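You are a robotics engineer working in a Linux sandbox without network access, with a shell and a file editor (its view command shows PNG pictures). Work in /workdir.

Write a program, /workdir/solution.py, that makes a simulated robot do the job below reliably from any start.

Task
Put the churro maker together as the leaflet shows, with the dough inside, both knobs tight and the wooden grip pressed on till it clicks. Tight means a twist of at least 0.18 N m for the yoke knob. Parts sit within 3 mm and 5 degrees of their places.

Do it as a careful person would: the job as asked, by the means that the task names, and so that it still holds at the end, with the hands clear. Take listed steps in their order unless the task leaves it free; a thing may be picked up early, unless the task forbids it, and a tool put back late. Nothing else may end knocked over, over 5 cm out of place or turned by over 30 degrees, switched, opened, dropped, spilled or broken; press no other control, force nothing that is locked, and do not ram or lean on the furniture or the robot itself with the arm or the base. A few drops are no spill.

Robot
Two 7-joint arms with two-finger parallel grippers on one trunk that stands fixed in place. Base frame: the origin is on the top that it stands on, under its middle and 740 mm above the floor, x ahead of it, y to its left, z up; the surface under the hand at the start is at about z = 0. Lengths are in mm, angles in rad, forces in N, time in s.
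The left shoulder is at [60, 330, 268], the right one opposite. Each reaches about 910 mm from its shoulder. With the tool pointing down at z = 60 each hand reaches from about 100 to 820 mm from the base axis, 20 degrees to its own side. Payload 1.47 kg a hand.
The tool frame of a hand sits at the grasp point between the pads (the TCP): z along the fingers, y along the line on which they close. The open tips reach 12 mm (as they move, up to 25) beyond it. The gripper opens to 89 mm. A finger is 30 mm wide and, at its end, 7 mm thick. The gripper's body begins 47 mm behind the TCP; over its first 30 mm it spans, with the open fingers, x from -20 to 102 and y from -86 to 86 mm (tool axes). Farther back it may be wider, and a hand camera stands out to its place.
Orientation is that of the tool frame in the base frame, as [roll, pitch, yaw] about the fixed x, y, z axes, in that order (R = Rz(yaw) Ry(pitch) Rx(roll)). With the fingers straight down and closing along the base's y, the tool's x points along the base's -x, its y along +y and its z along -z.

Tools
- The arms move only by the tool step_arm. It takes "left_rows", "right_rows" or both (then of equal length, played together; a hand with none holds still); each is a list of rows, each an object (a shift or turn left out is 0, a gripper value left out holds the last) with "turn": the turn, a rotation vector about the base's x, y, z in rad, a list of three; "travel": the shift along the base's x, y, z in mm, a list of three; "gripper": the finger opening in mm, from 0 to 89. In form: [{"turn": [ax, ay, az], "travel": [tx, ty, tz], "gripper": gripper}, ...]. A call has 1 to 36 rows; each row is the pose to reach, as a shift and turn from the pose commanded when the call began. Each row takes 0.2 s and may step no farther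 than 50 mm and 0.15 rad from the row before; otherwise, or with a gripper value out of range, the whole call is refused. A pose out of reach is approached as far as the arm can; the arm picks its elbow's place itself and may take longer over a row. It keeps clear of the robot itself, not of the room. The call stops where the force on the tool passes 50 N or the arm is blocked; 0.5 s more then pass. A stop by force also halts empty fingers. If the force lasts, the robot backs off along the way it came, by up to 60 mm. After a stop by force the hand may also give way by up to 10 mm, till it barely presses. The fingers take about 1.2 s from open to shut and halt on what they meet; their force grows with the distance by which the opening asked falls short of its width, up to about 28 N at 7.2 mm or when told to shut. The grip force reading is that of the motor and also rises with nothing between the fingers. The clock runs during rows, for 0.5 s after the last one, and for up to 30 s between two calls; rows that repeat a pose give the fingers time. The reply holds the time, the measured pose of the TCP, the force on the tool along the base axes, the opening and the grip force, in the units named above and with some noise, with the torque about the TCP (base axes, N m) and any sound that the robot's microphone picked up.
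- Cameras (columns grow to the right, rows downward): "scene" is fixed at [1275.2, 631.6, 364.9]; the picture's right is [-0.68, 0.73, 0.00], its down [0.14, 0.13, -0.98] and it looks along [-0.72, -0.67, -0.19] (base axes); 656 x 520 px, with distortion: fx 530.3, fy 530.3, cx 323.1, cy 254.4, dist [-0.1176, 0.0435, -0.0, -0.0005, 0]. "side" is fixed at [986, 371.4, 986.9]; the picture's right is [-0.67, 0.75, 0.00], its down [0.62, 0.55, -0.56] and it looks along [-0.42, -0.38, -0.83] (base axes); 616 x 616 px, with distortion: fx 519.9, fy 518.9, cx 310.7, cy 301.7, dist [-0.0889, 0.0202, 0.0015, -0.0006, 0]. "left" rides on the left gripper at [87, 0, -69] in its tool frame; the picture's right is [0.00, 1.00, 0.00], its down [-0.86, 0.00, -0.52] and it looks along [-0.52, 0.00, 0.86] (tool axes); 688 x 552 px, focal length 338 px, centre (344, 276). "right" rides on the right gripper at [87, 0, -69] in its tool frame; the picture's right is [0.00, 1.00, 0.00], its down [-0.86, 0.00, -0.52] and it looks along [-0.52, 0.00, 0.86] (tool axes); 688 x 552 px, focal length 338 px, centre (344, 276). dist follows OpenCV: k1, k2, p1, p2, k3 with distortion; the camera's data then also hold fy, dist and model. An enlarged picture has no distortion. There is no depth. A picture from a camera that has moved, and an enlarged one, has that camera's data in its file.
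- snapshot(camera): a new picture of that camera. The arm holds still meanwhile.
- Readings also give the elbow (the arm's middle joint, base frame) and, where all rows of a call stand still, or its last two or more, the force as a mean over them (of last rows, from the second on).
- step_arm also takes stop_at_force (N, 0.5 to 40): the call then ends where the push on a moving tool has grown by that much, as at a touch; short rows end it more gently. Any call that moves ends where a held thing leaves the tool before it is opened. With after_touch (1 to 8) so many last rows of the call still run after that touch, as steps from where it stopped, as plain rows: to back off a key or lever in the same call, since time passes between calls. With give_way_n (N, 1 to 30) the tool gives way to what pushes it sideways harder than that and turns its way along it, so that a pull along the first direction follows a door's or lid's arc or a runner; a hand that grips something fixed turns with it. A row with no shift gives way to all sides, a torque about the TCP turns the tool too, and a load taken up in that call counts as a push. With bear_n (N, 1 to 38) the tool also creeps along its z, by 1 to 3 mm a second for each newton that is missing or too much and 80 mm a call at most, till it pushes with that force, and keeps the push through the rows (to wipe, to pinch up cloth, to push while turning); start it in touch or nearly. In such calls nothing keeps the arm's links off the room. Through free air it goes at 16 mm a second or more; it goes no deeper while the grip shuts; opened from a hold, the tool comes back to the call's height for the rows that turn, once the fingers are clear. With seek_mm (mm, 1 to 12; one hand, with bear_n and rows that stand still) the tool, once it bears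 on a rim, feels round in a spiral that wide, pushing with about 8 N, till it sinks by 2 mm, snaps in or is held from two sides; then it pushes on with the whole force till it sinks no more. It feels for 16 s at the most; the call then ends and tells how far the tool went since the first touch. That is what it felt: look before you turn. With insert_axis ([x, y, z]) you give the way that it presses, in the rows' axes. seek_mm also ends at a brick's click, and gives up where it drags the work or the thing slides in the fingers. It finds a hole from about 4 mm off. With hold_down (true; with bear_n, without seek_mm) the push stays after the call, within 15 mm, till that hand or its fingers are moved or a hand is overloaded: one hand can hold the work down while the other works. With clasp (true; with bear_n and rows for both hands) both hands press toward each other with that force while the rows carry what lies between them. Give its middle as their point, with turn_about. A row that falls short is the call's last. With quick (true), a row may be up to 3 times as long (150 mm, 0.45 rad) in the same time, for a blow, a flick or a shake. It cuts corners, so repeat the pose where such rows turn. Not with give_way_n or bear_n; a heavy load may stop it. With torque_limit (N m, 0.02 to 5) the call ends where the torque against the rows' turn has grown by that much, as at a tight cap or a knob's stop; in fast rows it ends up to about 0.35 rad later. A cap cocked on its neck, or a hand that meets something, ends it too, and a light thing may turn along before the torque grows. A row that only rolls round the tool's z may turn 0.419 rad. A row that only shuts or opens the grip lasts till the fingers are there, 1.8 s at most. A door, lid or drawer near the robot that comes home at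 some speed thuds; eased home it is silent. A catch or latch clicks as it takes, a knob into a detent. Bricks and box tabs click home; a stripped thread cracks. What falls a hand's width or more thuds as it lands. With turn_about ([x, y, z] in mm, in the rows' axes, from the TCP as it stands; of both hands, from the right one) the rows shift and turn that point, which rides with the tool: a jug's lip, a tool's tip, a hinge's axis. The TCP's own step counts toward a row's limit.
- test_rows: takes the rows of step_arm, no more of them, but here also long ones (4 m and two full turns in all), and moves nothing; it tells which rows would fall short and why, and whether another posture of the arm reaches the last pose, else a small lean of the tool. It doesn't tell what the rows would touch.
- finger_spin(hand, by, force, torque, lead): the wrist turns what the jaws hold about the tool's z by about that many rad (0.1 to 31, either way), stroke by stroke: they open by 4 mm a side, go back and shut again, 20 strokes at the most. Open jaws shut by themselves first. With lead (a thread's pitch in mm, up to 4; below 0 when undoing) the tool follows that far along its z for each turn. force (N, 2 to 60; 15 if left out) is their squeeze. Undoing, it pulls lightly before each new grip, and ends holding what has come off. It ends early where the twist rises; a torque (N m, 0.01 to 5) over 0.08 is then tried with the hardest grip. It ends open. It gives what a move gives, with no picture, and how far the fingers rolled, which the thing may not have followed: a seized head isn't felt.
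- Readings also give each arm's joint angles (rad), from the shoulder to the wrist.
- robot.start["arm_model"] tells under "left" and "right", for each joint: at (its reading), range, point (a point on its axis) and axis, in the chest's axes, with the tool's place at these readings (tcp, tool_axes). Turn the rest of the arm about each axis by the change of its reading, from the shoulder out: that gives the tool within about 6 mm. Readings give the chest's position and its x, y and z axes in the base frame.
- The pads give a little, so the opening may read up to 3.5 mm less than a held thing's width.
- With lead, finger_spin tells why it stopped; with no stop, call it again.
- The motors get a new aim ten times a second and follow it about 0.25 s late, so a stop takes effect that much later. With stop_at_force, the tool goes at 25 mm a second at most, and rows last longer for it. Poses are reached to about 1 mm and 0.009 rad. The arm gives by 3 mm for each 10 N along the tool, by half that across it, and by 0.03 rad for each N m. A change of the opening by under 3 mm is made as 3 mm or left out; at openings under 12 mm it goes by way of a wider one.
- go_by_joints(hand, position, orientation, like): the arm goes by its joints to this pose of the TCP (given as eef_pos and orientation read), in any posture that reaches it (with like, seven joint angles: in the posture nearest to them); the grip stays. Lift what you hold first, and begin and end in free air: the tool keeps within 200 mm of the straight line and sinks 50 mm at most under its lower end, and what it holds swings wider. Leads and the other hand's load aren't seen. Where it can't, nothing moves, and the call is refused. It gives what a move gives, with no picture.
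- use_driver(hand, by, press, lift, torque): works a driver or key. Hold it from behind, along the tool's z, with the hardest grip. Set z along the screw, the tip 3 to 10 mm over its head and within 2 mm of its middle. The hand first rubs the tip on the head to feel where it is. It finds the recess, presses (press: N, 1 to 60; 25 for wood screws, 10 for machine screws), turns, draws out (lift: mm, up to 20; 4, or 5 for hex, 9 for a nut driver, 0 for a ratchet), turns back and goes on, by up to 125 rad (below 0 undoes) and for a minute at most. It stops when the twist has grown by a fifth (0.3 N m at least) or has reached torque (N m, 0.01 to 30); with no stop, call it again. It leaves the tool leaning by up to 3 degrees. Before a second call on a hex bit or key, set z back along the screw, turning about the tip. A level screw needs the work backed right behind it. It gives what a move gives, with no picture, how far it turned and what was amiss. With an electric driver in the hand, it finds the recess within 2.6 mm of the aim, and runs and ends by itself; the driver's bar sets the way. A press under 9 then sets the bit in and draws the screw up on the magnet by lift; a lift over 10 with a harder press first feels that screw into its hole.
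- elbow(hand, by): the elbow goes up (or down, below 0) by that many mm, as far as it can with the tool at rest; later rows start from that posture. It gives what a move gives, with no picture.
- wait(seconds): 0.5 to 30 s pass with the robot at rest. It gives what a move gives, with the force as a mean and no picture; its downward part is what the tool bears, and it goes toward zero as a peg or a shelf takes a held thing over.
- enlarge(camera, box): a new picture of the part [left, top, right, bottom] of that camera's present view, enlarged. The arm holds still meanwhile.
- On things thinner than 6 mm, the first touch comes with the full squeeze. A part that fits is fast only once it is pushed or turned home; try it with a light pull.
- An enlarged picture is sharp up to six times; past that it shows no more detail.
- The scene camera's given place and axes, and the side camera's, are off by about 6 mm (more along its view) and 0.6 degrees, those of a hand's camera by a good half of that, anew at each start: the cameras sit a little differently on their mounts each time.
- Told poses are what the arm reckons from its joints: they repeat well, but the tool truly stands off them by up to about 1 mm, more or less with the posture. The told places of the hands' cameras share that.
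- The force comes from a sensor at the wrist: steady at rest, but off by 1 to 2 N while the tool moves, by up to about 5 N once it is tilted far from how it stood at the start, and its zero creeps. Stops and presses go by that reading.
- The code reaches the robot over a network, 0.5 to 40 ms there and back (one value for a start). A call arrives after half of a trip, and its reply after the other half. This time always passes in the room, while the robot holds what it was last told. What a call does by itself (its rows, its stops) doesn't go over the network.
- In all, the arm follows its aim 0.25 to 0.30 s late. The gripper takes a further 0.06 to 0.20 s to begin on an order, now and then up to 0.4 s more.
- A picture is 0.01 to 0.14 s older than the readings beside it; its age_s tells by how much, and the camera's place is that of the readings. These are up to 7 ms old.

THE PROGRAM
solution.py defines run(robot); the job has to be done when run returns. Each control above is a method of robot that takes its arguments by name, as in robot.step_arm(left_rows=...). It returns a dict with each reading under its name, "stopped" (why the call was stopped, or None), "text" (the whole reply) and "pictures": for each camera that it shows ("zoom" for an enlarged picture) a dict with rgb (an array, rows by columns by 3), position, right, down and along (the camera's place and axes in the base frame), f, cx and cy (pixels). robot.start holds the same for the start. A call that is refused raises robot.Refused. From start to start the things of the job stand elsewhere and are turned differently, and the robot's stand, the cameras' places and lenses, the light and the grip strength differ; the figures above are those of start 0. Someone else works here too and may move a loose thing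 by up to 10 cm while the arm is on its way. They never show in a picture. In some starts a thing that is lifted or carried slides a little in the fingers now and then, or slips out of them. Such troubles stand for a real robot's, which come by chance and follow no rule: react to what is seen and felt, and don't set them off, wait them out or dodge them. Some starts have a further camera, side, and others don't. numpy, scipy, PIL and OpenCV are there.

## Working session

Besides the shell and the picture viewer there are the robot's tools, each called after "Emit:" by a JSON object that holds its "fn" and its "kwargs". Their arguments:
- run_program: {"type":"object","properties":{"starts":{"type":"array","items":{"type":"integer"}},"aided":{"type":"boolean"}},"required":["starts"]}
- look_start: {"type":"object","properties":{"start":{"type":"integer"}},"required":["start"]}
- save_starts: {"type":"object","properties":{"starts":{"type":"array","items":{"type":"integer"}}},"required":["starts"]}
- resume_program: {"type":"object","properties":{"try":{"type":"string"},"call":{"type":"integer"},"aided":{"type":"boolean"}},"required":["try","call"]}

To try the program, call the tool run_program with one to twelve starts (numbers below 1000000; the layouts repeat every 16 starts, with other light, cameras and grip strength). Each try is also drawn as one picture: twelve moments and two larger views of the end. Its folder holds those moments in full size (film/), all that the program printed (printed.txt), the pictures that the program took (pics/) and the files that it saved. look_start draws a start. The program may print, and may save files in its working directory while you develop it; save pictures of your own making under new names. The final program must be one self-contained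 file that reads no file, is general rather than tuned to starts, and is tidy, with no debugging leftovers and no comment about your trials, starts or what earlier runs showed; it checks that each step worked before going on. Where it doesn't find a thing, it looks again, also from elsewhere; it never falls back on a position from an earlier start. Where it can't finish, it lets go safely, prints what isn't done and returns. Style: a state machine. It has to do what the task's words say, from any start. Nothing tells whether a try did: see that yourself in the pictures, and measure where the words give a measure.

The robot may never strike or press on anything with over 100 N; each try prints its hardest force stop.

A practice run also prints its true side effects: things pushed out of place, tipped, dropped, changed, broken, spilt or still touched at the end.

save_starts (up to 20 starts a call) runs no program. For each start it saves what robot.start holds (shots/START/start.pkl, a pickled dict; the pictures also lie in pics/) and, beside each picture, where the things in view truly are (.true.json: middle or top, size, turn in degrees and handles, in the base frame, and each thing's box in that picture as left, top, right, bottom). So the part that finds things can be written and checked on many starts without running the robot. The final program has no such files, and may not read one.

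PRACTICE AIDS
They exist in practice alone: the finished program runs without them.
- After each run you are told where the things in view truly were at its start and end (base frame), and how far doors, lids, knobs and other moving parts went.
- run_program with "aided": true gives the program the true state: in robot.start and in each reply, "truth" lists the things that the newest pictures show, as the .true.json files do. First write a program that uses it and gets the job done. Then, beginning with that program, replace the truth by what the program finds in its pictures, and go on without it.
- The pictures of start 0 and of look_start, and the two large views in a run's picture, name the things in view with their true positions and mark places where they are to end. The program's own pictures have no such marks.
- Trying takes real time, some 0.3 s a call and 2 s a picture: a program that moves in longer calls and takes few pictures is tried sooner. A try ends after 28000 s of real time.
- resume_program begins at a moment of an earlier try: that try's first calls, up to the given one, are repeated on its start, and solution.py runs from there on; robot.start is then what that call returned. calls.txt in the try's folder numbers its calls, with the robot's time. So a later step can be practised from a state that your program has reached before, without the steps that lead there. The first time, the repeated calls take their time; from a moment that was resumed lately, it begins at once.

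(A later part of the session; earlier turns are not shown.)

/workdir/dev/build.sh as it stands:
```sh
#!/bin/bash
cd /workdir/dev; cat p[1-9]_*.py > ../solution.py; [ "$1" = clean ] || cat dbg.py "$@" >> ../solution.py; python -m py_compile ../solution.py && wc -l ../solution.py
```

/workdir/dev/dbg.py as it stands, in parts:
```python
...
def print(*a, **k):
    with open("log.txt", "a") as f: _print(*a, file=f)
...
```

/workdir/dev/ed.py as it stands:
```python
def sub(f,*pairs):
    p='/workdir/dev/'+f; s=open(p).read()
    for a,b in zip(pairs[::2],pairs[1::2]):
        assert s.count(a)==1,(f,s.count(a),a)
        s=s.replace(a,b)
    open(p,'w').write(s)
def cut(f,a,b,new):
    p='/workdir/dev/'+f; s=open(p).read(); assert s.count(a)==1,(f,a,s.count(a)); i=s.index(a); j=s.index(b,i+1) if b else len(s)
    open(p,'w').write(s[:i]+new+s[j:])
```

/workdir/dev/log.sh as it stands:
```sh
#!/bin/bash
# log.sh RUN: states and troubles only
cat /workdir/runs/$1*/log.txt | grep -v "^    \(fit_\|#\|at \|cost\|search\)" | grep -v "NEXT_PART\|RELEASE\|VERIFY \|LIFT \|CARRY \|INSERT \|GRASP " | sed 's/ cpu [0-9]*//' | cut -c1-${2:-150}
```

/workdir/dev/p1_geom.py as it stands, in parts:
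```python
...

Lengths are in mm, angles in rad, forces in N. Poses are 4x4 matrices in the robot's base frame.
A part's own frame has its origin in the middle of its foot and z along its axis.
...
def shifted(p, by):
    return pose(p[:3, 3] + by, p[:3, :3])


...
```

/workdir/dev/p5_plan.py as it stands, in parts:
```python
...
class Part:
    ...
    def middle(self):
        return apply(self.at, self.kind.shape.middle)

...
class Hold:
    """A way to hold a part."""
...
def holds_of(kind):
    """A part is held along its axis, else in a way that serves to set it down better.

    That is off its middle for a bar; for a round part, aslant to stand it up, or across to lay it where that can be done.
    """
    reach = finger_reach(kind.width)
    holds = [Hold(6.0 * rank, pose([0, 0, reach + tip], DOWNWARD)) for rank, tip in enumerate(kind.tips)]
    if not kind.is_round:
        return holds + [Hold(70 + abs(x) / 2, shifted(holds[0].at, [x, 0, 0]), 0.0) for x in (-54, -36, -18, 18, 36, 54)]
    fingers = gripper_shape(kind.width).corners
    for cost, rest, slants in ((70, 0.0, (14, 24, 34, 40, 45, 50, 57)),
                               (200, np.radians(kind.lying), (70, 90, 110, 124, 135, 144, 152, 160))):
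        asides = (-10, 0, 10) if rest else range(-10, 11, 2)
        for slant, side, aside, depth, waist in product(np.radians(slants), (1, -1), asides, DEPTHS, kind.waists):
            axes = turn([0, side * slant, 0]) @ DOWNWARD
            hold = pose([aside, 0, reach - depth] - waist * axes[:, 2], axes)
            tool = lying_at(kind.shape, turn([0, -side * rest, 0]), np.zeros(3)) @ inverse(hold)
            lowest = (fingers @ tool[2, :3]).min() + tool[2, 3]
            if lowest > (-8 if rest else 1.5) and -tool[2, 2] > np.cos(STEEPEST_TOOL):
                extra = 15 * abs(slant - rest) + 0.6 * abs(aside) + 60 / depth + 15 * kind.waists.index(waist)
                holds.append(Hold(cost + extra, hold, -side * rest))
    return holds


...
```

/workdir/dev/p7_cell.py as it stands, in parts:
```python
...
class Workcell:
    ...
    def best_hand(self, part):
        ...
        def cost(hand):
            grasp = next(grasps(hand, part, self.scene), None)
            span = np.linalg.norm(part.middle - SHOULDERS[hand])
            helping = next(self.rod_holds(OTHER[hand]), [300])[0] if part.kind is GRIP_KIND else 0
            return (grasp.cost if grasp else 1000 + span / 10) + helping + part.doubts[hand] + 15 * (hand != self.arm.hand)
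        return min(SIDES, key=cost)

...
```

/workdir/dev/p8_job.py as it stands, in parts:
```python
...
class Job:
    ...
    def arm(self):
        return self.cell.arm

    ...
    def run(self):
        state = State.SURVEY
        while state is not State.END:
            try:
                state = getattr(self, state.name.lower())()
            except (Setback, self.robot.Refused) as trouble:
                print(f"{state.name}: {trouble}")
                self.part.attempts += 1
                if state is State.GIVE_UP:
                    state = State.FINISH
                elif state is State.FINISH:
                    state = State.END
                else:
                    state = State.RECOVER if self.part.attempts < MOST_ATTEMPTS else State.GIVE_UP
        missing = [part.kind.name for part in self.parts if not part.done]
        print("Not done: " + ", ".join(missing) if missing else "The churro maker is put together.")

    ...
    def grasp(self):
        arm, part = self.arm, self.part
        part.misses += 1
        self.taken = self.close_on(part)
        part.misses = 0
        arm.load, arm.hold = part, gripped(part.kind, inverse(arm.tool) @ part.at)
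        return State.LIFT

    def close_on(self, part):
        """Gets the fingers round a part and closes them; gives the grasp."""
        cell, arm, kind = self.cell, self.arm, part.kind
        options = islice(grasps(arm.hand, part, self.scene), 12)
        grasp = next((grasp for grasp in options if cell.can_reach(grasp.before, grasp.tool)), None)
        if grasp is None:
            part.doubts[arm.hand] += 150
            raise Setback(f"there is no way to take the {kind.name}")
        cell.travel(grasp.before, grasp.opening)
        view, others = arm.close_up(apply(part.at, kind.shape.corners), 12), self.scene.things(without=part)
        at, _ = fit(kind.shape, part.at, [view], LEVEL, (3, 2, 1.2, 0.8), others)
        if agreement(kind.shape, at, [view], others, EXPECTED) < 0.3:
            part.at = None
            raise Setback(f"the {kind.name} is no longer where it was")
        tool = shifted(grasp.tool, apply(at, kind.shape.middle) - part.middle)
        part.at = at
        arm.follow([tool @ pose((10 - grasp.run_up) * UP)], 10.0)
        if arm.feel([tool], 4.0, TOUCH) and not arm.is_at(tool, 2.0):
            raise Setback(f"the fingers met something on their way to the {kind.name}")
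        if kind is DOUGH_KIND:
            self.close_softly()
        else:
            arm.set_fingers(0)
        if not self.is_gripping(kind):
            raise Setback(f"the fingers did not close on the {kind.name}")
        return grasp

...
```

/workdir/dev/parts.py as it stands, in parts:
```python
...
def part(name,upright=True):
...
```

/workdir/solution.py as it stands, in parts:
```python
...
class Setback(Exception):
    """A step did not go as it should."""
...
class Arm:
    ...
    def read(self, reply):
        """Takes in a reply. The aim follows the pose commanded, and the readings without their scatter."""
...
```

Emit:
{"fn": "resume_program", "kwargs": {"try": "044_start133", "call": 247, "aided": true}}

```text
start 133: the program ran to its end; ended at 698 s after 103 calls; force stops 0; side effects: none; picture: runs/045_start133/film.png
truly, at the start (base frame, mm): star nozzle middle [693.0, -148.0, 32.0], turned 87.0 degrees; dough barrel middle [814.0, -22.0, 55.0], turned 14.0 degrees; roll of dough middle [702.0, 63.0, 41.0], turned -146.0 degrees; plunger middle [306.0, -148.0, 57.0], turned 132.0 degrees; yoke bar middle [310.0, 50.0, 30.0], turned -180.0 degrees; yoke knob middle [180.0, -180.0, 23.0], turned -28.0 degrees; yoke knob middle [236.0, -211.0, 13.0], turned 2.0 degrees; plunger grip middle [121.0, -72.0, 29.0], turned 100.0 degrees; churro maker frame middle [510.0, -55.0, 98.0], turned -180.0 degrees; churro work board middle [510.0, -25.0, 19.0], turned -180.0 degrees; leaflet middle [773.0, -322.0, 133.0], turned 179.0 degrees
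truly, at the end (base frame, mm): star nozzle middle [510.0, -55.0, 68.0], turned -71.0 degrees; dough barrel middle [511.0, -54.0, 115.0], turned 167.0 degrees; roll of dough middle [511.0, -54.0, 101.0], turned -157.0 degrees; plunger middle [510.0, -54.0, 175.0], turned 157.0 degrees; yoke bar middle [509.0, -55.0, 163.0], turned 0.0 degrees; yoke knob middle [180.0, -180.0, 23.0], turned -28.0 degrees; yoke knob middle [236.0, -211.0, 13.0], turned 2.0 degrees; plunger grip middle [121.0, -72.0, 29.0], turned 100.0 degrees; churro maker frame middle [510.0, -55.0, 98.0], turned -180.0 degrees; churro work board middle [510.0, -25.0, 19.0], turned -180.0 degrees; leaflet middle [773.0, -322.0, 133.0], turned 179.0 degrees
done: ['nozzle', 'barrel', 'dough', 'plunger', 'yoke']
```

Emit:
{"fn": "resume_program", "kwargs": {"try": "044_start128", "call": 200, "aided": true}}

```text
start 128: the program ran to its end; ended at 501 s after 55 calls; force stops 0; side effects: none; picture: runs/046_start128/film.png
truly, at the start (base frame, mm): star nozzle middle [643.0, -154.0, 34.0], turned 99.0 degrees; dough barrel middle [864.0, -12.0, 55.0], turned 70.0 degrees; roll of dough middle [634.0, 111.0, 41.0], turned 166.0 degrees; plunger middle [307.0, -160.0, 57.0], turned 77.0 degrees; yoke bar middle [310.0, 50.0, 30.0], turned -180.0 degrees; yoke knob middle [161.0, -135.0, 23.0], turned -35.0 degrees; yoke knob middle [263.0, -11.0, 23.0], turned -102.0 degrees; plunger grip middle [132.0, 9.0, 29.0], turned 175.0 degrees; churro maker frame middle [510.0, -55.0, 98.0], turned -180.0 degrees; churro work board middle [510.0, -25.0, 19.0], turned -180.0 degrees; leaflet middle [771.0, -320.0, 133.0], turned -178.0 degrees
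truly, at the end (base frame, mm): star nozzle middle [511.0, -54.0, 68.0], turned 101.0 degrees; dough barrel middle [512.0, -54.0, 115.0], turned 63.0 degrees; roll of dough middle [510.0, -54.0, 101.0], turned 156.0 degrees; plunger middle [511.0, -54.0, 175.0], turned 107.0 degrees; yoke bar middle [510.0, -56.0, 163.0], turned -180.0 degrees; yoke knob middle [161.0, -135.0, 23.0], turned -35.0 degrees; yoke knob middle [263.0, -11.0, 23.0], turned -102.0 degrees; plunger grip middle [132.0, 9.0, 29.0], turned 175.0 degrees; churro maker frame middle [510.0, -55.0, 98.0], turned -180.0 degrees; churro work board middle [510.0, -25.0, 19.0], turned -180.0 degrees; leaflet middle [771.0, -320.0, 133.0], turned -178.0 degrees
done: ['nozzle', 'barrel', 'dough', 'plunger', 'yoke']
```

```bash
cd /workdir/dev; for r in 045 046; do echo == $r; ./log.sh $r 150 | grep -v test:; done
```

```text
== 045
[   0.0 #247] LOCATE yoke left [-0.4 -0.8 -0.3  2.4 -0.2  1.5  0.2]
[ 594.6 #292] DISLODGE yoke right 
[ 621.1 #300] LOCATE yoke right [-0.9 -0.7  0.1  2.4  0.   1.5 -0. ]
[ 645.4 #317] SET_DOWN yoke left 
[ 656.6 #325] LOCATE yoke left [ 0.6  0.3 -0.   2.2  0.   0.7  0.5]
[ 697.6 #350] LOCATE knob left [ 0.7  0.4  0.   1.5 -0.   1.2  0.7]
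Not done: knob, knob, grip
== 046
[   0.0 #200] LOCATE yoke left [-0.1 -0.9 -0.5  2.3 -0.4  1.6  0.4]
[ 450.0 #221] SET_DOWN yoke left 
[ 460.7 #230] LOCATE yoke left [ 0.5  0.3  0.   2.2 -0.   0.7  0.5]
[ 501.5 #255] LOCATE knob left [ 0.6  0.4  0.1  1.5 -0.   1.2  0.7]
Not done: knob, knob, grip
```

```bash
cd /workdir/dev; ./build.sh clean; awk 'length>120{print FILENAME":"FNR": "length}' p[1-9]_*.py; python -m pyflakes ../solution.py 2>&1 | head; python - <<'E'
import re,ast
s=open('/workdir/solution.py').read(); t=ast.parse(s); names=set()
for n in ast.walk(t):
    if isinstance(n,(ast.FunctionDef,ast.ClassDef)): names.add(n.name)
    if isinstance(n,ast.Name) and isinstance(n.ctx,ast.Store): names.add(n.id)
    if isinstance(n,ast.Attribute) and isinstance(n.ctx,ast.Store): names.add(n.attr)
    if isinstance(n,ast.arg): names.add(n.arg)
    if isinstance(n,ast.alias): names.add(n.asname or n.name)
print([n for n in names if len(re.findall(r'\b'+n+r'\b',s))<2])
E
sed -n '1,/^class Lens/p' p3_vision.py; sed -n '/^def inside/,/^def nudged/p' p3_vision.py
```

```text
2058 ../solution.py
p5_plan.py:191: 122
p5_plan.py:196: 121
p7_cell.py:238: 123
python3.13: No module named pyflakes
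['insert', 'next_part', 'hold_rod', 'release', 'finish', 'set_down', 'verify', 'dislodge', 'recover', 'lift', 'give_up', 'tighten', 'locate', '__post_init__']


# ---------------------------------------------------------------- seeing edges

CAMERA_PLACE = np.array([87.0, 0.0, -68.6])
CAMERA_AXES = np.array([[0, 1, 0], [-0.8554, 0, -0.518], [-0.518, 0, 0.8554]]).T
WIDE_SIZE, WIDE_FOCAL = np.array([688, 552]), 338.0


class Lens:
def inside(polygon, pixels, margin=0.0):
    """Which pixels lie within a convex polygon, by at least the margin."""
    sides = np.roll(polygon, -1, 0) - polygon
    normals = unit(sides[:, ::-1] * [1, -1])
    normals *= np.sign(np.sum(normals * (polygon - polygon.mean(0))))
    return (pixels @ normals.T - np.sum(normals * polygon, 1)).max(1) < -margin


def covered(view, points, pixels, shape, at, skip=None):
    """Which of the points the shape hides from the camera."""
    local, eye = apply(inverse(at), points), apply(inverse(at), view.camera[:3, 3])
    sight = unit(eye - local)
    hidden = np.zeros(len(points), bool)
    if not (np.linalg.norm(np.cross(shape.middle - eye, sight), axis=1) < shape.radius + 3).any():
        return hidden
    nearer = local + 0.5 * sight
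    for block in shape.blocks:
        if block is not skip:
            gap = block.distance(local)
            behind = (block.distance(nearer) < gap) | (gap < -0.2)
            polygon = silhouette(view, block, at) if behind.any() else None
            if polygon is not None:
                hidden |= behind & inside(polygon, pixels, -1.5)
    if shape.mouth is not None and eye[2] > shape.height:
        hidden &= ~(inside(view.project(apply(at, shape.mouth)), pixels, 2) & (shape.distance(local) < 0))
    return hidden


def in_sight(view, points, others):
    """Which of the points lie in the picture with none of the other shapes before them."""
    pixels = view.project(points)
    seen = view.shows(pixels) & ((points - view.told[:3, 3]) @ view.told[:3, 2] > 20)
    for other, other_at in others:
        if seen.any():
            seen[seen] = ~covered(view, points[seen], pixels[seen], other, other_at)
    return seen


def outline(view, shape, at, spacing, others=()):
    """Points on the edges that the view should show of a shape, and the edges' normals in the picture."""
    eye = apply(inverse(at), view.camera[:3, 3])
    loops = [(block, block.corners[hull_of(view.project(apply(at, block.corners)))], None) for block in shape.blocks]
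    for rim in shape.rims:
        if unit(eye - rim.loop.mean(0))[2] * rim.facing > 0.15:
            owner = min(shape.blocks, key=lambda block: block.distance(rim.loop[0]))
            loops.append((owner, rim.loop, rim.mouth))
    found_points, found_normals = [], []
    for owner, loop, mouth in loops:
        ends = apply(at, np.vstack([loop, loop[:1]]))
        sides = np.diff(ends, axis=0)
        run = np.concatenate([[0], np.cumsum(np.linalg.norm(sides, axis=1))])
        count = max(12, int(run[-1] / spacing))
        marks = (np.arange(count) + 0.5) * run[-1] / count
        side = np.searchsorted(run, marks) - 1
        tangents = unit(sides[side])
        points = ends[side] + tangents * (marks - run[side])[:, None]
        pixels = view.project(points)
        along = view.project(points + 0.1 * tangents) - pixels
        seen = np.linalg.norm(along, axis=1) > 0.025 * view.scale(points)
        if mouth is not None:
            seen &= inside(view.project(apply(at, mouth)), pixels, 2)
        if len(shape.blocks) > 1:
            seen &= ~covered(view, points, pixels, shape, at, owner)
        found_points.append(points[seen])
        found_normals.append(unit(along[seen])[:, ::-1] * [1, -1])
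    points, normals = np.vstack(found_points), np.vstack(found_normals)
    seen = in_sight(view, points, others)
    return points[seen], normals[seen]


def find_edges(view, pixels, normals, reach):
    """How far along each normal the best edge within reach lies, in pixels, and how clear it is (0 to 1)."""
    step = max(0.5, reach / 14)
    span = max(2, int(round((1.0 if view.focal < 700 else 1.8) / step)))
    count = int(np.ceil(reach / step)) + 1
    marks = np.arange(-count - span, count + span + 1) * step
    lines = pixels[:, None] + marks[:, None] * normals[:, None]
    across = normals[:, None, ::-1] * [1, -1] * max(1.0, step)
    profile = sum(sample(view.shade, lines + k * across) for k in (-1.5, 0, 1.5)) / 3
    jump = np.linalg.norm(profile[:, 2 * span:] - profile[:, :-2 * span], axis=2)
    before, here, after = jump[:, :-2], jump[:, 1:-1], jump[:, 2:]
    marks = marks[span + 1:-span - 1]
    clear = np.where((here >= before) & (here > after), here ** 2 / (here ** 2 + CLEAR_EDGE ** 2), 0)
    best = np.argmax(clear * np.sqrt(here) * np.exp(-1.5 * (marks / reach) ** 2), axis=1)
    rows = np.arange(len(pixels))
    a, b, c = before[rows, best], here[rows, best], after[rows, best]
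    fine = np.clip((a - c) / np.minimum(2 * (a - 2 * b + c), -1e-6), -0.5, 0.5)
    return marks[best] + fine * step, clear[rows, best]


def nudged(at, change, about):
```

```bash
cd /workdir/dev; cat > x.py <<'E'
from ed import *
sub('p5_plan.py','''    That is off its middle for a bar; for a round part, aslant to stand it up, or across to lay it where that can be done.
''','''    For a bar that is off its middle. For a round part it is aslant, to stand it up, or across, to lay it elsewhere.
''','''        return holds + [Hold(70 + abs(x) / 2, shifted(holds[0].at, [x, 0, 0]), 0.0) for x in (-54, -36, -18, 18, 36, 54)]
''','''        asides = (-18, 18, -36, 36, -54, 54)
        return holds + [Hold(70 + abs(aside) / 2, shifted(holds[0].at, [aside, 0, 0]), 0.0) for aside in asides]
''')
sub('p7_cell.py','''            return (grasp.cost if grasp else 1000 + span / 10) + helping + part.doubts[hand] + 15 * (hand != self.arm.hand)
        return min''','''            taking = grasp.cost if grasp else 1000 + span / 10
            return taking + helping + part.doubts[hand] + 15 * (hand != self.arm.hand)

        return min''')
sub('p8_job.py','''            part.at = None
            raise Setback(f"the {kind.name} is no longer''','''            part.at, part.done = None, False
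            raise Setback(f"the {kind.name} is no longer''',
'except (Setback, self.robot.Refused) as trouble:','except (Setback, self.robot.Refused, ValueError, cv2.error) as trouble:')
sub('p1_geom.py','''Lengths are in mm,''','''The hands' cameras find each part by fitting its shape to the edges in their pictures. A state machine (Job) takes
the parts in the leaflet's order, checks each step, and after a setback gets clear and looks for the part anew.

Lengths are in mm,''')
E
python x.py; awk 'length>120{print FILENAME":"FNR": "length}' p[1-9]_*.py; ./build.sh clean; grep -n -i "trial\|run [0-9]\|start [0-9]\|debug\|truth\|open(" ../solution.py; cp ../solution.py ../final_v1.py; mkdir -p bak/c7; cp p*.py dbg.py bak/c7
```

```text
2064 ../solution.py
```

Emit:
{"fn": "run_program", "kwargs": {"starts": [208,209,210,211,212,213,214,215,216,217]}}

```text
start 208: the program ran to its end; ended at 1150 s after 459 calls; force stops 0; side effects: none; picture: runs/047_start208/film.png
truly, at the start (base frame, mm): star nozzle middle [643.0, -154.0, 34.0], turned 99.0 degrees; dough barrel middle [864.0, -12.0, 55.0], turned 70.0 degrees; roll of dough middle [634.0, 111.0, 41.0], turned 166.0 degrees; plunger middle [307.0, -160.0, 57.0], turned 77.0 degrees; yoke bar middle [310.0, 50.0, 30.0], turned -180.0 degrees; yoke knob middle [161.0, -135.0, 23.0], turned -35.0 degrees; yoke knob middle [263.0, -11.0, 23.0], turned -102.0 degrees; plunger grip middle [132.0, 9.0, 29.0], turned 175.0 degrees; churro maker frame middle [510.0, -55.0, 98.0], turned -180.0 degrees; churro work board middle [510.0, -25.0, 19.0], turned -180.0 degrees; leaflet middle [771.0, -320.0, 133.0], turned -178.0 degrees
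truly, at the end (base frame, mm): star nozzle middle [511.0, -55.0, 68.0], turned 105.0 degrees; dough barrel middle [511.0, -55.0, 115.0], turned 78.0 degrees; roll of dough middle [509.0, -55.0, 101.0], turned 150.0 degrees; plunger middle [511.0, -55.0, 175.0], turned 104.0 degrees; yoke bar middle [510.0, -55.0, 163.0], turned -180.0 degrees; yoke knob middle [454.0, -55.0, 180.0], turned -33.0 degrees; yoke knob middle [566.0, -55.0, 180.0], turned 49.0 degrees; plunger grip middle [511.0, -55.0, 223.0], turned -149.0 degrees
GRASP: the barrel is no longer where it was
CARRY: stopped in row 10 (left hand): the held thing left the tool; the commanded pose is now the measured one
The churro maker is put together.

start 209: the program ran to its end; ended at 1324 s after 525 calls; force stops 0; side effects: none; picture: runs/047_start209/film.png
truly, at the start (base frame, mm): star nozzle middle [732.0, -145.0, 34.0], turned 162.0 degrees; dough barrel middle [695.0, -4.0, 55.0], turned 70.0 degrees; roll of dough middle [577.0, 55.0, 41.0], turned 27.0 degrees; plunger middle [323.0, -221.0, 49.0], turned -14.0 degrees; yoke bar middle [310.0, 50.0, 30.0], turned -180.0 degrees; yoke knob middle [376.0, -2.0, 23.0], turned -137.0 degrees; yoke knob middle [90.0, -70.0, 13.0], turned -82.0 degrees; plunger grip middle [180.0, -135.0, 29.0], turned 1.0 degrees; churro maker frame middle [510.0, -55.0, 98.0], turned -180.0 degrees; churro work board middle [510.0, -25.0, 19.0], turned -180.0 degrees
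truly, at the end (base frame, mm): star nozzle middle [510.0, -54.0, 68.0], turned 165.0 degrees; dough barrel middle [510.0, -53.0, 115.0], turned 74.0 degrees; roll of dough middle [509.0, -53.0, 101.0], turned 14.0 degrees; plunger middle [510.0, -53.0, 175.0], turned -62.0 degrees; yoke bar middle [510.0, -54.0, 163.0], turned -180.0 degrees; yoke knob middle [566.0, -55.0, 180.0], turned -110.0 degrees; yoke knob middle [454.0, -55.0, 180.0], turned 99.0 degrees; plunger grip middle [510.0, -53.0, 223.0], turned 6.0 degrees
LIFT: stopped in row 4 (right hand): the held thing left the tool; the commanded pose is now the measured one
GRASP: the nozzle is no longer where it was
SET_DOWN: stopped in row 5 (right hand): the held thing left the tool; the commanded pose is now the measured one
SET_DOWN: stopped in row 3 (left hand): the held thing left the tool; the commanded pose is now the measured one
SET_DOWN: stopped in row 12 (left hand): the held thing left the tool; the commanded pose is now the measured one
The churro maker is put together.

start 210: the program ran to its end; ended at 942 s after 326 calls; force stops 0; side effects: none; picture: runs/047_start210/film.png
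truly, at the start (base frame, mm): star nozzle middle [734.0, -81.0, 34.0], turned 78.0 degrees; dough barrel middle [868.0, -26.0, 55.0], turned 34.0 degrees; roll of dough middle [614.0, 65.0, 41.0], turned 29.0 degrees; plunger middle [325.0, -177.0, 57.0], turned 58.0 degrees; yoke bar middle [310.0, 50.0, 30.0], turned -180.0 degrees; yoke knob middle [253.0, 2.0, 23.0], turned -24.0 degrees; yoke knob middle [241.0, -132.0, 23.0], turned -141.0 degrees; plunger grip middle [165.0, -146.0, 29.0], turned -169.0 degrees; churro maker frame middle [510.0, -55.0, 98.0], turned -180.0 degrees; churro work board middle [510.0, -25.0, 19.0], turned -180.0 degrees
truly, at the end (base frame, mm): star nozzle middle [510.0, -55.0, 68.0], turned 92.0 degrees; dough barrel middle [510.0, -54.0, 115.0], turned 35.0 degrees; roll of dough middle [509.0, -56.0, 101.0], turned 22.0 degrees; plunger middle [510.0, -55.0, 175.0], turned 85.0 degrees; yoke bar middle [510.0, -55.0, 163.0], turned 180.0 degrees; yoke knob middle [454.0, -55.0, 180.0], turned 11.0 degrees; yoke knob middle [566.0, -55.0, 180.0], turned -135.0 degrees; plunger grip middle [510.0, -55.0, 223.0], turned -162.0 degrees
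GRASP: the dough is no longer where it was
The churro maker is put together.

start 211: the program ran to its end; ended at 1535 s after 604 calls; force stops 0; side effects: none; picture: runs/047_start211/film.png
truly, at the start (base frame, mm): star nozzle middle [459.0, -203.0, 22.0], turned 29.0 degrees; dough barrel middle [812.0, -74.0, 55.0], turned 102.0 degrees; roll of dough middle [736.0, 94.0, 41.0], turned -14.0 degrees; plunger middle [286.0, -168.0, 57.0], turned 37.0 degrees; yoke bar middle [310.0, 50.0, 30.0], turned -180.0 degrees; yoke knob middle [231.0, -7.0, 23.0], turned -43.0 degrees; yoke knob middle [129.0, -105.0, 23.0], turned 149.0 degrees; plunger grip middle [196.0, -138.0, 29.0], turned 171.0 degrees; churro maker frame middle [510.0, -55.0, 98.0], turned -180.0 degrees; churro work board middle [510.0, -25.0, 19.0], turned -180.0 degrees
truly, at the end (base frame, mm): star nozzle middle [509.0, -55.0, 68.0], turned 23.0 degrees; dough barrel middle [510.0, -54.0, 115.0], turned 113.0 degrees; roll of dough middle [510.0, -54.0, 101.0], turned -27.0 degrees; plunger middle [510.0, -55.0, 175.0], turned 132.0 degrees; yoke bar middle [510.0, -55.0, 163.0], turned -180.0 degrees; yoke knob middle [454.0, -55.0, 180.0], turned -36.0 degrees; yoke knob middle [566.0, -55.0, 180.0], turned 140.0 degrees; plunger grip middle [510.0, -55.0, 223.0], turned -179.0 degrees
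LIFT: stopped in row 4 (right hand): the held thing left the tool; the commanded pose is now the measured one
CARRY: stopped in row 12 (left hand): the held thing left the tool; the commanded pose is now the measured one
SET_DOWN: there is no room to set the plunger down
SET_DOWN: there is no room to set the plunger down
SET_DOWN: there is no room to set the plunger down
SET_DOWN: there is no room to set the plunger down
SET_DOWN: there is no room to set the plunger down
SET_DOWN: there is no room to set the plunger down
LIFT: stopped in row 4 (left hand): the held thing left the tool; the commanded pose is now the measured one
The churro maker is put together.

start 212: the program ran to its end; ended at 845 s after 278 calls; force stops 0; side effects: none; picture: runs/047_start212/film.png
truly, at the start (base frame, mm): star nozzle middle [456.0, -211.0, 20.0], turned 27.0 degrees; dough barrel middle [776.0, 18.0, 55.0], turned 165.0 degrees; roll of dough middle [537.0, 83.0, 41.0], turned 110.0 degrees; plunger middle [550.0, -180.0, 57.0], turned 8.0 degrees; yoke bar middle [310.0, 50.0, 30.0], turned -180.0 degrees; yoke knob middle [175.0, -129.0, 23.0], turned -32.0 degrees; yoke knob middle [175.0, -77.0, 23.0], turned 3.0 degrees; plunger grip middle [256.0, -88.0, 29.0], turned 84.0 degrees; churro maker frame middle [510.0, -55.0, 98.0], turned -180.0 degrees; churro work board middle [510.0, -25.0, 19.0], turned -180.0 degrees
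truly, at the end (base frame, mm): star nozzle middle [511.0, -54.0, 68.0], turned -16.0 degrees; dough barrel middle [510.0, -54.0, 115.0], turned 165.0 degrees; roll of dough middle [510.0, -53.0, 101.0], turned 96.0 degrees; plunger middle [510.0, -54.0, 175.0], turned 24.0 degrees; yoke bar middle [510.0, -53.0, 163.0], turned 180.0 degrees; yoke knob middle [454.0, -54.0, 180.0], turned -20.0 degrees; yoke knob middle [566.0, -54.0, 180.0], turned 25.0 degrees; plunger grip middle [510.0, -54.0, 223.0], turned 83.0 degrees
The churro maker is put together.

start 213: the program ran to its end; ended at 1444 s after 585 calls; force stops 1, the hardest at 50 N; side effects: none; picture: runs/047_start213/film.png
truly, at the start (base frame, mm): star nozzle middle [693.0, -148.0, 32.0], turned 87.0 degrees; dough barrel middle [814.0, -22.0, 55.0], turned 14.0 degrees; roll of dough middle [702.0, 63.0, 41.0], turned -146.0 degrees; plunger middle [306.0, -148.0, 57.0], turned 132.0 degrees; yoke bar middle [310.0, 50.0, 30.0], turned 180.0 degrees; yoke knob middle [180.0, -180.0, 23.0], turned -28.0 degrees; yoke knob middle [235.0, -211.0, 13.0], turned 2.0 degrees; plunger grip middle [121.0, -72.0, 29.0], turned 99.0 degrees; churro maker frame middle [510.0, -55.0, 98.0], turned 180.0 degrees; churro work board middle [510.0, -25.0, 19.0], turned 180.0 degrees
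truly, at the end (base frame, mm): star nozzle middle [508.0, -56.0, 68.0], turned -73.0 degrees; dough barrel middle [508.0, -57.0, 115.0], turned 13.0 degrees; roll of dough middle [508.0, -57.0, 101.0], turned -171.0 degrees; plunger middle [508.0, -57.0, 175.0], turned 154.0 degrees; yoke bar middle [507.0, -57.0, 163.0], turned -179.0 degrees; yoke knob middle [563.0, -55.0, 180.0], turned -3.0 degrees; yoke knob middle [451.0, -59.0, 180.0], turned -88.0 degrees; plunger grip middle [508.0, -57.0, 223.0], turned -100.0 degrees
CARRY: the dough has slipped out
CARRY: stopped in row 9 (left hand): the held thing left the tool; the commanded pose is now the measured one
CARRY: stopped in row 8 (left hand): the held thing left the tool; the commanded pose is now the measured one
CARRY: stopped in row 15 (left hand): the held thing left the tool; the commanded pose is now the measured one
CARRY: stopped in row 11 (right hand): the held thing left the tool; the commanded pose is now the measured one
The churro maker is put together.

start 214: the program ran to its end; ended at 844 s after 282 calls; force stops 0; side effects: none; picture: runs/047_start214/film.png
truly, at the start (base frame, mm): star nozzle middle [687.0, -148.0, 34.0], turned 103.0 degrees; dough barrel middle [789.0, -83.0, 55.0], turned 87.0 degrees; roll of dough middle [573.0, 91.0, 41.0], turned 80.0 degrees; plunger middle [442.0, -162.0, 57.0], turned -88.0 degrees; yoke bar middle [310.0, 50.0, 30.0], turned -180.0 degrees; yoke knob middle [190.0, -183.0, 23.0], turned 155.0 degrees; yoke knob middle [146.0, -45.0, 23.0], turned -3.0 degrees; plunger grip middle [363.0, -43.0, 29.0], turned -104.0 degrees; churro maker frame middle [510.0, -55.0, 98.0], turned -180.0 degrees; churro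 work board middle [510.0, -25.0, 19.0], turned -180.0 degrees; leaflet middle [749.0, -330.0, 133.0], turned 179.0 degrees
truly, at the end (base frame, mm): star nozzle middle [511.0, -54.0, 68.0], turned 66.0 degrees; dough barrel middle [511.0, -54.0, 115.0], turned 106.0 degrees; roll of dough middle [510.0, -54.0, 101.0], turned 72.0 degrees; plunger middle [511.0, -54.0, 175.0], turned -68.0 degrees; yoke bar middle [509.0, -55.0, 163.0], turned -180.0 degrees; yoke knob middle [454.0, -55.0, 180.0], turned -178.0 degrees; yoke knob middle [566.0, -55.0, 180.0], turned -74.0 degrees; plunger grip middle [511.0, -54.0, 223.0], turned -90.0 degrees
The churro maker is put together.

start 215: the program ran to its end; ended at 1032 s after 324 calls; force stops 0; side effects: none; picture: runs/047_start215/film.png
truly, at the start (base frame, mm): star nozzle middle [518.0, -209.0, 22.0], turned -118.0 degrees; dough barrel middle [805.0, -90.0, 55.0], turned 111.0 degrees; roll of dough middle [742.0, 103.0, 41.0], turned 68.0 degrees; plunger middle [295.0, -180.0, 57.0], turned -54.0 degrees; yoke bar middle [310.0, 50.0, 30.0], turned -180.0 degrees; yoke knob middle [129.0, 10.0, 23.0], turned 163.0 degrees; yoke knob middle [187.0, -132.0, 23.0], turned 106.0 degrees; plunger grip middle [360.0, -14.0, 29.0], turned -139.0 degrees; churro maker frame middle [510.0, -55.0, 98.0], turned -180.0 degrees; churro work board middle [510.0, -25.0, 19.0], turned -180.0 degrees
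truly, at the end (base frame, mm): star nozzle middle [510.0, -55.0, 68.0], turned -113.0 degrees; dough barrel middle [510.0, -55.0, 115.0], turned 119.0 degrees; roll of dough middle [510.0, -56.0, 101.0], turned 51.0 degrees; plunger middle [509.0, -55.0, 175.0], turned -22.0 degrees; yoke bar middle [510.0, -55.0, 163.0], turned 180.0 degrees; yoke knob middle [454.0, -55.0, 180.0], turned 95.0 degrees; yoke knob middle [566.0, -55.0, 180.0], turned 121.0 degrees; plunger grip middle [509.0, -55.0, 223.0], turned -177.0 degrees
GRASP: the dough is no longer where it was
The churro maker is put together.

start 216: the program ran to its end; ended at 980 s after 349 calls; force stops 0; side effects: none; picture: runs/047_start216/film.png
truly, at the start (base frame, mm): star nozzle middle [685.0, -107.0, 32.0], turned 46.0 degrees; dough barrel middle [762.0, -17.0, 55.0], turned -44.0 degrees; roll of dough middle [293.0, 107.0, 41.0], turned 178.0 degrees; plunger middle [447.0, -213.0, 45.0], turned 124.0 degrees; yoke bar middle [260.0, 50.0, 30.0], turned -180.0 degrees; yoke knob middle [137.0, -87.0, 23.0], turned 93.0 degrees; yoke knob middle [255.0, -35.0, 23.0], turned 161.0 degrees; plunger grip middle [102.0, -12.0, 29.0], turned -13.0 degrees; churro maker frame middle [460.0, -55.0, 98.0], turned -180.0 degrees; leaflet middle [716.0, -319.0, 133.0], turned -180.0 degrees; churro work board middle [460.0, -25.0, 19.0], turned -180.0 degrees
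truly, at the end (base frame, mm): star nozzle middle [460.0, -55.0, 68.0], turned 70.0 degrees; dough barrel middle [461.0, -55.0, 115.0], turned -34.0 degrees; roll of dough middle [458.0, -54.0, 101.0], turned 149.0 degrees; plunger middle [460.0, -54.0, 175.0], turned 140.0 degrees; yoke bar middle [460.0, -54.0, 163.0], turned 180.0 degrees; yoke knob middle [404.0, -55.0, 180.0], turned 78.0 degrees; yoke knob middle [516.0, -55.0, 180.0], turned 121.0 degrees; plunger grip middle [460.0, -54.0, 223.0], turned 38.0 degrees
SET_DOWN: there is no room to set the grip down
The churro maker is put together.

start 217: the program ran to its end; ended at 877 s after 301 calls; force stops 0; side effects: none; picture: runs/047_start217/film.png
truly, at the start (base frame, mm): star nozzle middle [728.0, -112.0, 34.0], turned -106.0 degrees; dough barrel middle [845.0, -66.0, 55.0], turned 82.0 degrees; roll of dough middle [440.0, 54.0, 41.0], turned 17.0 degrees; plunger middle [613.0, -180.0, 57.0], turned 93.0 degrees; yoke bar middle [310.0, 50.0, 30.0], turned -180.0 degrees; yoke knob middle [270.0, -100.0, 23.0], turned -58.0 degrees; yoke knob middle [140.0, -135.0, 23.0], turned 38.0 degrees; plunger grip middle [162.0, 1.0, 29.0], turned 4.0 degrees; churro maker frame middle [510.0, -55.0, 98.0], turned -180.0 degrees; churro work board middle [510.0, -25.0, 19.0], turned -180.0 degrees
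truly, at the end (base frame, mm): star nozzle middle [510.0, -54.0, 68.0], turned -79.0 degrees; dough barrel middle [510.0, -54.0, 115.0], turned 81.0 degrees; roll of dough middle [510.0, -54.0, 101.0], turned 8.0 degrees; plunger middle [510.0, -54.0, 175.0], turned 102.0 degrees; yoke bar middle [510.0, -54.0, 163.0], turned -180.0 degrees; yoke knob middle [454.0, -55.0, 180.0], turned -48.0 degrees; yoke knob middle [566.0, -54.0, 180.0], turned 41.0 degrees; plunger grip middle [510.0, -54.0, 223.0], turned 7.0 degrees
The churro maker is put together.
```

```bash
cd /workdir; ls runs/047_start213 | head; head -3 runs/047_start213/calls.txt | cut -c1-250; grep -n -i "50 N\|passed\|blocked\|too" runs/047_start213/calls.txt | cut -c1-260 | head; grep -n "stop" runs/047_start213/calls.txt | grep -v "stop_at_force" | cut -c1-200 | head -20
```

```text
calls.txt
film
film.png
pics
printed.txt
solution.py
1 5.0 s step_arm
2 7.8 s step_arm
3 8.8 s wait
```

View /workdir/runs/047_start213/film.png

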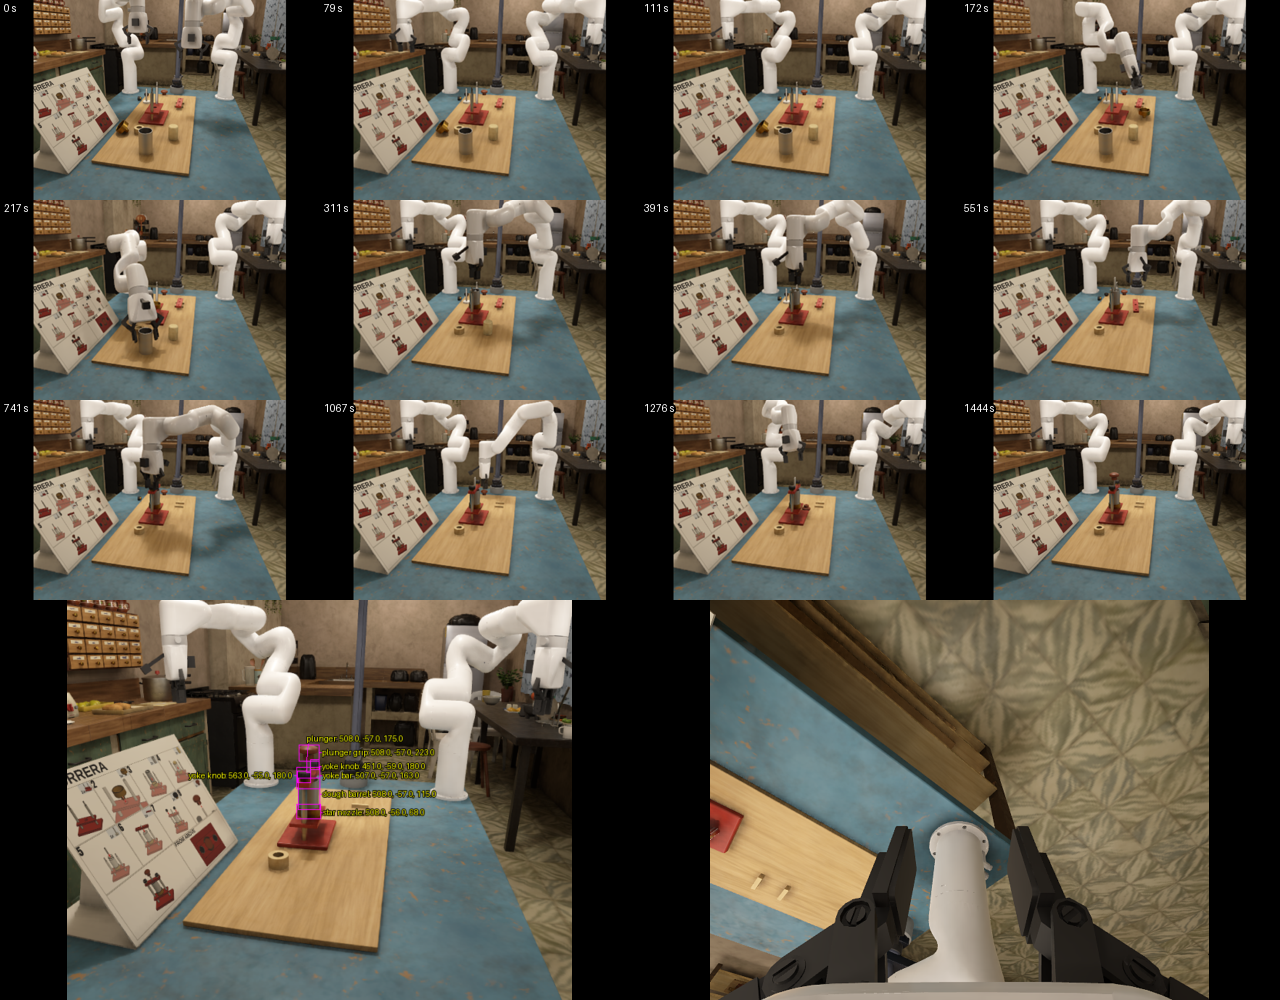

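```bash
cd /workdir; tail -62 runs/047_start213/calls.txt | awk '{printf "%s:%s:%s ", $1,$2,$4; for(i=5;i<=NF;i++) printf "%s ",$i}'; echo; awk 'NF>4' runs/047_start213/calls.txt | cut -c1-200 | head -40; ls runs/047_start213/pics | tail -8
```

```text
524:1341.3:enlarge 525:1342.3:step_arm 526:1345.2:step_arm 527:1346.8:step_arm 528:1348.1:step_arm 529:1348.1:enlarge 530:1349.2:test_rows 531:1354.2:step_arm 532:1354.2:enlarge 533:1355.5:step_arm 534:1357.6:step_arm 535:1359.3:step_arm 536:1361.5:step_arm 537:1363.0:test_rows 538:1366.3:step_arm 539:1366.4:snapshot 540:1366.4:enlarge 541:1366.5:test_rows 542:1370.5:step_arm 543:1370.5:snapshot 544:1370.5:enlarge 545:1376.5:test_rows 546:1380.7:step_arm 547:1380.7:enlarge 548:1381.7:step_arm 549:1383.7:step_arm 550:1385.2:step_arm 551:1386.7:step_arm 552:1386.8:test_rows 553:1390.6:step_arm 554:1390.6:enlarge 555:1392.0:step_arm 556:1393.0:step_arm 557:1395.5:step_arm 558:1396.5:wait 559:1396.6:test_rows 560:1401.9:step_arm 561:1404.5:step_arm 562:1405.4:step_arm 563:1408.2:step_arm 564:1409.9:step_arm 565:1410.8:step_arm 566:1411.8:step_arm 567:1412.7:step_arm 568:1413.6:step_arm 569:1414.6:step_arm 570:1415.5:step_arm 571:1416.5:step_arm 572:1417.4:step_arm 573:1418.3:step_arm 574:1419.3:step_arm 575:1420.0:step_arm 576:1420.9:step_arm 577:1422.8:step_arm 578:1423.8:wait 579:1425.0:step_arm 580:1426.5:step_arm 581:1429.7:step_arm 582:1435.0:step_arm 583:1435.0:enlarge 584:1439.9:step_arm 585:1444.1:go_by_joints 
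594_zoom.json
594_zoom.png
597_zoom.json
597_zoom.png
604_zoom.json
604_zoom.png
634_zoom.json
634_zoom.png
```

```bash
cd /workdir/runs; for d in 029_* 032_* 039_* 044_*; do f=$d/log.txt; [ -f $f ] || f=$d/printed.txt; grep -A4 "\] PRESS" $f | awk -v d=$d '/\] PRESS/{match($0,/#[0-9]+/); s=substr($0,RSTART+1,RLENGTH-1)} /heard|stopped/{match($0,/#[0-9]+/); n=substr($0,RSTART+1,RLENGTH-1); match($0,/F \[[^]]*\]/); print d, n-s, substr($0,RSTART,RLENGTH), substr($0,index($0,"sq"),60)}'; done; cd ..; for d in runs/047_*; do echo -n "$d "; tac $d/calls.txt | awk '$4=="wait"{w++} w==1&&$4=="step_arm"{n++} w==2{exit} END{print n-7}'; done
```

```text
032_start104 6 F [-2.2, -1.2, 13.3] sq 27.1 ['heard: snap']
032_start110 4 F [-1.3, -0.9, 10.1] sq 27.5 ['heard: snap']
032_start99 6 F [-4.0, 2.6, 9.9] sq 27.5 ['heard: snap']
039_start113 6 F [-2.9, 1.4, 11.6] sq 27.6 ['heard: snap']
039_start117 8 F [-1.9, 2.5, 15.9] sq 27.5 ['heard: snap']
039_start119 4 F [-3.1, -1.1, 9.4] sq 27.3 ['heard: snap']
044_start129 10 F [-3.5, -0.6, 19.4] sq 27.5 ['heard: snap']
044_start131 7 F [-2.9, -0.9, 15.6] sq 27.4 ['heard: snap']
044_start132 6 F [-3.0, -0.4, 12.8] sq 23.6 ['heard: snap']
044_start134 10 F [-6.3, 0.6, 20.2] sq 27.5 ['heard: snap']
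044_start139 8 F [-6.9, -4.0, 15.9] sq 27.7 ['heard: snap']
044_start141 4 F [-0.1, 0.6, 7.4] sq 27.4 ['heard: snap']
runs/047_start208 5
runs/047_start209 6
runs/047_start210 12
runs/047_start211 11
runs/047_start212 9
runs/047_start213 11
runs/047_start214 9
runs/047_start215 7
runs/047_start216 8
runs/047_start217 11
```

```bash
cd /workdir; cat > solution.py <<'E'
def run(robot):
    print("\n".join(l for l in robot.start["text"].splitlines() if not l.startswith(("left_joint", "right_joint", "chest", "left_elbow", "right_elbow")))[:900])
    r = robot.wait(seconds=0.5)
    print({k: r[k] for k in r if "force" in k or "torque" in k})
E
```

```text
(no output)
```

Emit:
{"fn": "resume_program", "kwargs": {"try": "047_start213", "call": 575}}

```text
start 213: the program ran to its end; ended at 1421 s after 1 calls; force stops 0; side effects: cm plunger is still touched; cm grip is still touched; picture: runs/048_start213/film.png
truly, at the start (base frame, mm): star nozzle middle [693.0, -148.0, 32.0], turned 87.0 degrees; dough barrel middle [814.0, -22.0, 55.0], turned 14.0 degrees; roll of dough middle [702.0, 63.0, 41.0], turned -146.0 degrees; plunger middle [306.0, -148.0, 57.0], turned 132.0 degrees; yoke bar middle [310.0, 50.0, 30.0], turned 180.0 degrees; yoke knob middle [180.0, -180.0, 23.0], turned -28.0 degrees; yoke knob middle [235.0, -211.0, 13.0], turned 2.0 degrees; plunger grip middle [121.0, -72.0, 29.0], turned 99.0 degrees; churro maker frame middle [510.0, -55.0, 98.0], turned 180.0 degrees; churro work board middle [510.0, -25.0, 19.0], turned 180.0 degrees
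truly, at the end (base frame, mm): star nozzle middle [508.0, -56.0, 68.0], turned -73.0 degrees; dough barrel middle [508.0, -56.0, 115.0], turned 13.0 degrees; roll of dough middle [508.0, -57.0, 100.0], turned -171.0 degrees; plunger middle [509.0, -56.0, 173.0], turned 154.0 degrees; yoke bar middle [507.0, -57.0, 163.0], turned -179.0 degrees; yoke knob middle [563.0, -55.0, 180.0], turned -3.0 degrees; yoke knob middle [451.0, -59.0, 180.0], turned -88.0 degrees; plunger grip middle [510.0, -55.0, 221.0], turned -100.0 degrees; churro maker frame middle [507.0, -57.0, 98.0], turned -178.0 degrees; churro work board middle [510.0, -25.0, 19.0], turned 180.0 degrees; leaflet middle [773.0, -323.0, 133.0], turned 179.0 degrees
time: 1420.0
left_eef_pos: [507.3, -45.0, 186.4]
left_orientation: [1.806, -1.555, -0.087]
left_ft_force: [-1.5, 0.4, -20.4]
left_torque: [-0.44, 0.09, 0.43]
left_width: 10.1
left_finger_force: 27.6
right_eef_pos: [510.3, -54.2, 237.5]
right_orientation: [-3.138, 0.012, 1.042]
right_ft_force: [-5.4, -3.6, 17.2]
right_torque: [0.01, 0.13, -0.07]
right_width: 45.6
right_finger_force: 27.2
right joints allow a turn about the tool's z of: [4.189, -2.443]
{'left_ft_force': [-1.1, 0.2, -20.4], 'left_mean force': [-1.18, 0.25, -20.39], 'left_torque': [-0.44, 0.08, 0.44], 'left_finger_force': 27.9, 'right_ft_force': [-5.3, -3.5, 17.1], 'right_mean force': [-5.46, -3.62, 17.23], 'right_torque': [0.0, 0.12, -0.07], 'right_finger_force': 27.4}
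```

Emit:
{"fn": "resume_program", "kwargs": {"try": "047_start213", "call": 564}}

```text
start 213: the program ran to its end; ended at 1411 s after 1 calls; force stops 0; side effects: cm plunger is still touched; cm grip is still touched; picture: runs/049_start213/film.png
truly, at the start (base frame, mm): star nozzle middle [693.0, -148.0, 32.0], turned 87.0 degrees; dough barrel middle [814.0, -22.0, 55.0], turned 14.0 degrees; roll of dough middle [702.0, 63.0, 41.0], turned -146.0 degrees; plunger middle [306.0, -148.0, 57.0], turned 132.0 degrees; yoke bar middle [310.0, 50.0, 30.0], turned 180.0 degrees; yoke knob middle [180.0, -180.0, 23.0], turned -28.0 degrees; yoke knob middle [235.0, -211.0, 13.0], turned 2.0 degrees; plunger grip middle [121.0, -72.0, 29.0], turned 99.0 degrees; churro maker frame middle [510.0, -55.0, 98.0], turned 180.0 degrees; churro work board middle [510.0, -25.0, 19.0], turned 180.0 degrees
truly, at the end (base frame, mm): star nozzle middle [507.0, -56.0, 68.0], turned -73.0 degrees; dough barrel middle [508.0, -56.0, 115.0], turned 13.0 degrees; roll of dough middle [508.0, -57.0, 100.0], turned -171.0 degrees; plunger middle [508.0, -56.0, 173.0], turned 155.0 degrees; yoke bar middle [507.0, -57.0, 163.0], turned -179.0 degrees; yoke knob middle [563.0, -55.0, 180.0], turned -3.0 degrees; yoke knob middle [451.0, -59.0, 180.0], turned -88.0 degrees; plunger grip middle [508.0, -55.0, 222.0], turned -99.0 degrees; churro maker frame middle [507.0, -57.0, 98.0], turned -178.0 degrees; churro work board middle [510.0, -25.0, 19.0], turned 180.0 degrees; leaflet middle [773.0, -323.0, 133.0], turned 179.0 degrees
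time: 1409.9
left_eef_pos: [506.8, -45.2, 186.7]
left_orientation: [0.897, -1.567, 0.819]
left_ft_force: [-4.7, -0.5, -2.3]
left_mean force: [-3.62, -0.42, -2.34]
left_torque: [-0.42, -0.14, 0.34]
left_width: 9.6
left_finger_force: 28.2
right_eef_pos: [508.9, -54.0, 239.8]
right_orientation: [-3.14, 0.019, 1.044]
right_ft_force: [0.4, -0.6, 0.6]
right_mean force: [0.19, -0.42, 0.92]
right_torque: [0.01, -0.01, -0.03]
right_width: 45.6
right_finger_force: 27.1
left joints allow a turn about the tool's z of: [2.269, -5.76]
{'left_ft_force': [-4.7, -0.4, -2.5], 'left_mean force': [-4.72, -0.42, -2.39], 'left_torque': [-0.45, -0.14, 0.34], 'left_finger_force': 27.3, 'right_ft_force': [0.4, -0.5, 0.6], 'right_mean force': [0.41, -0.54, 0.6], 'right_torque': [0.0, 0.0, -0.03], 'right_finger_force': 27.3}
```

```bash
cd /workdir; cp final_v1.py solution.py
```

```text
(no output)
```

```bash
cd /workdir/dev; cmp ../solution.py ../final_v1.py; ls ../runs/047_start213/pics | grep -c png; ls ../runs/047_start213/pics | grep png | tr '\n' ' ' | cut -c1-400; cat ../runs/047_start213/pics/604_zoom.json | tr -d '\n ' | cut -c1-500; echo; grep -c "snapshot\|enlarge" ../runs/047_start213/calls.txt
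```

```text
165
000_left.png 000_right.png 000_scene.png 000_side.png 008_right.png 010_right.png 013_right.png 016_zoom.png 018_zoom.png 021_zoom.png 028_zoom.png 030_zoom.png 033_zoom.png 042_right.png 043_zoom.png 047_right.png 048_zoom.png 052_zoom.png 058_zoom.png 062_zoom.png 070_right.png 071_zoom.png 074_right.png 075_zoom.png 079_zoom.png 087_zoom.png 094_zoom.png 097_right.png 098_zoom.png 102_right.png
{"position":[553.6,20.2,342.1],"right":[0.8648,-0.5022,-0.0022],"down":[-0.4285,-0.7402,0.5182],"along":[-0.2619,-0.4472,-0.8553],"f":838.6,"cx":335.3,"cy":127.0,"age_s":0.093}

161
```

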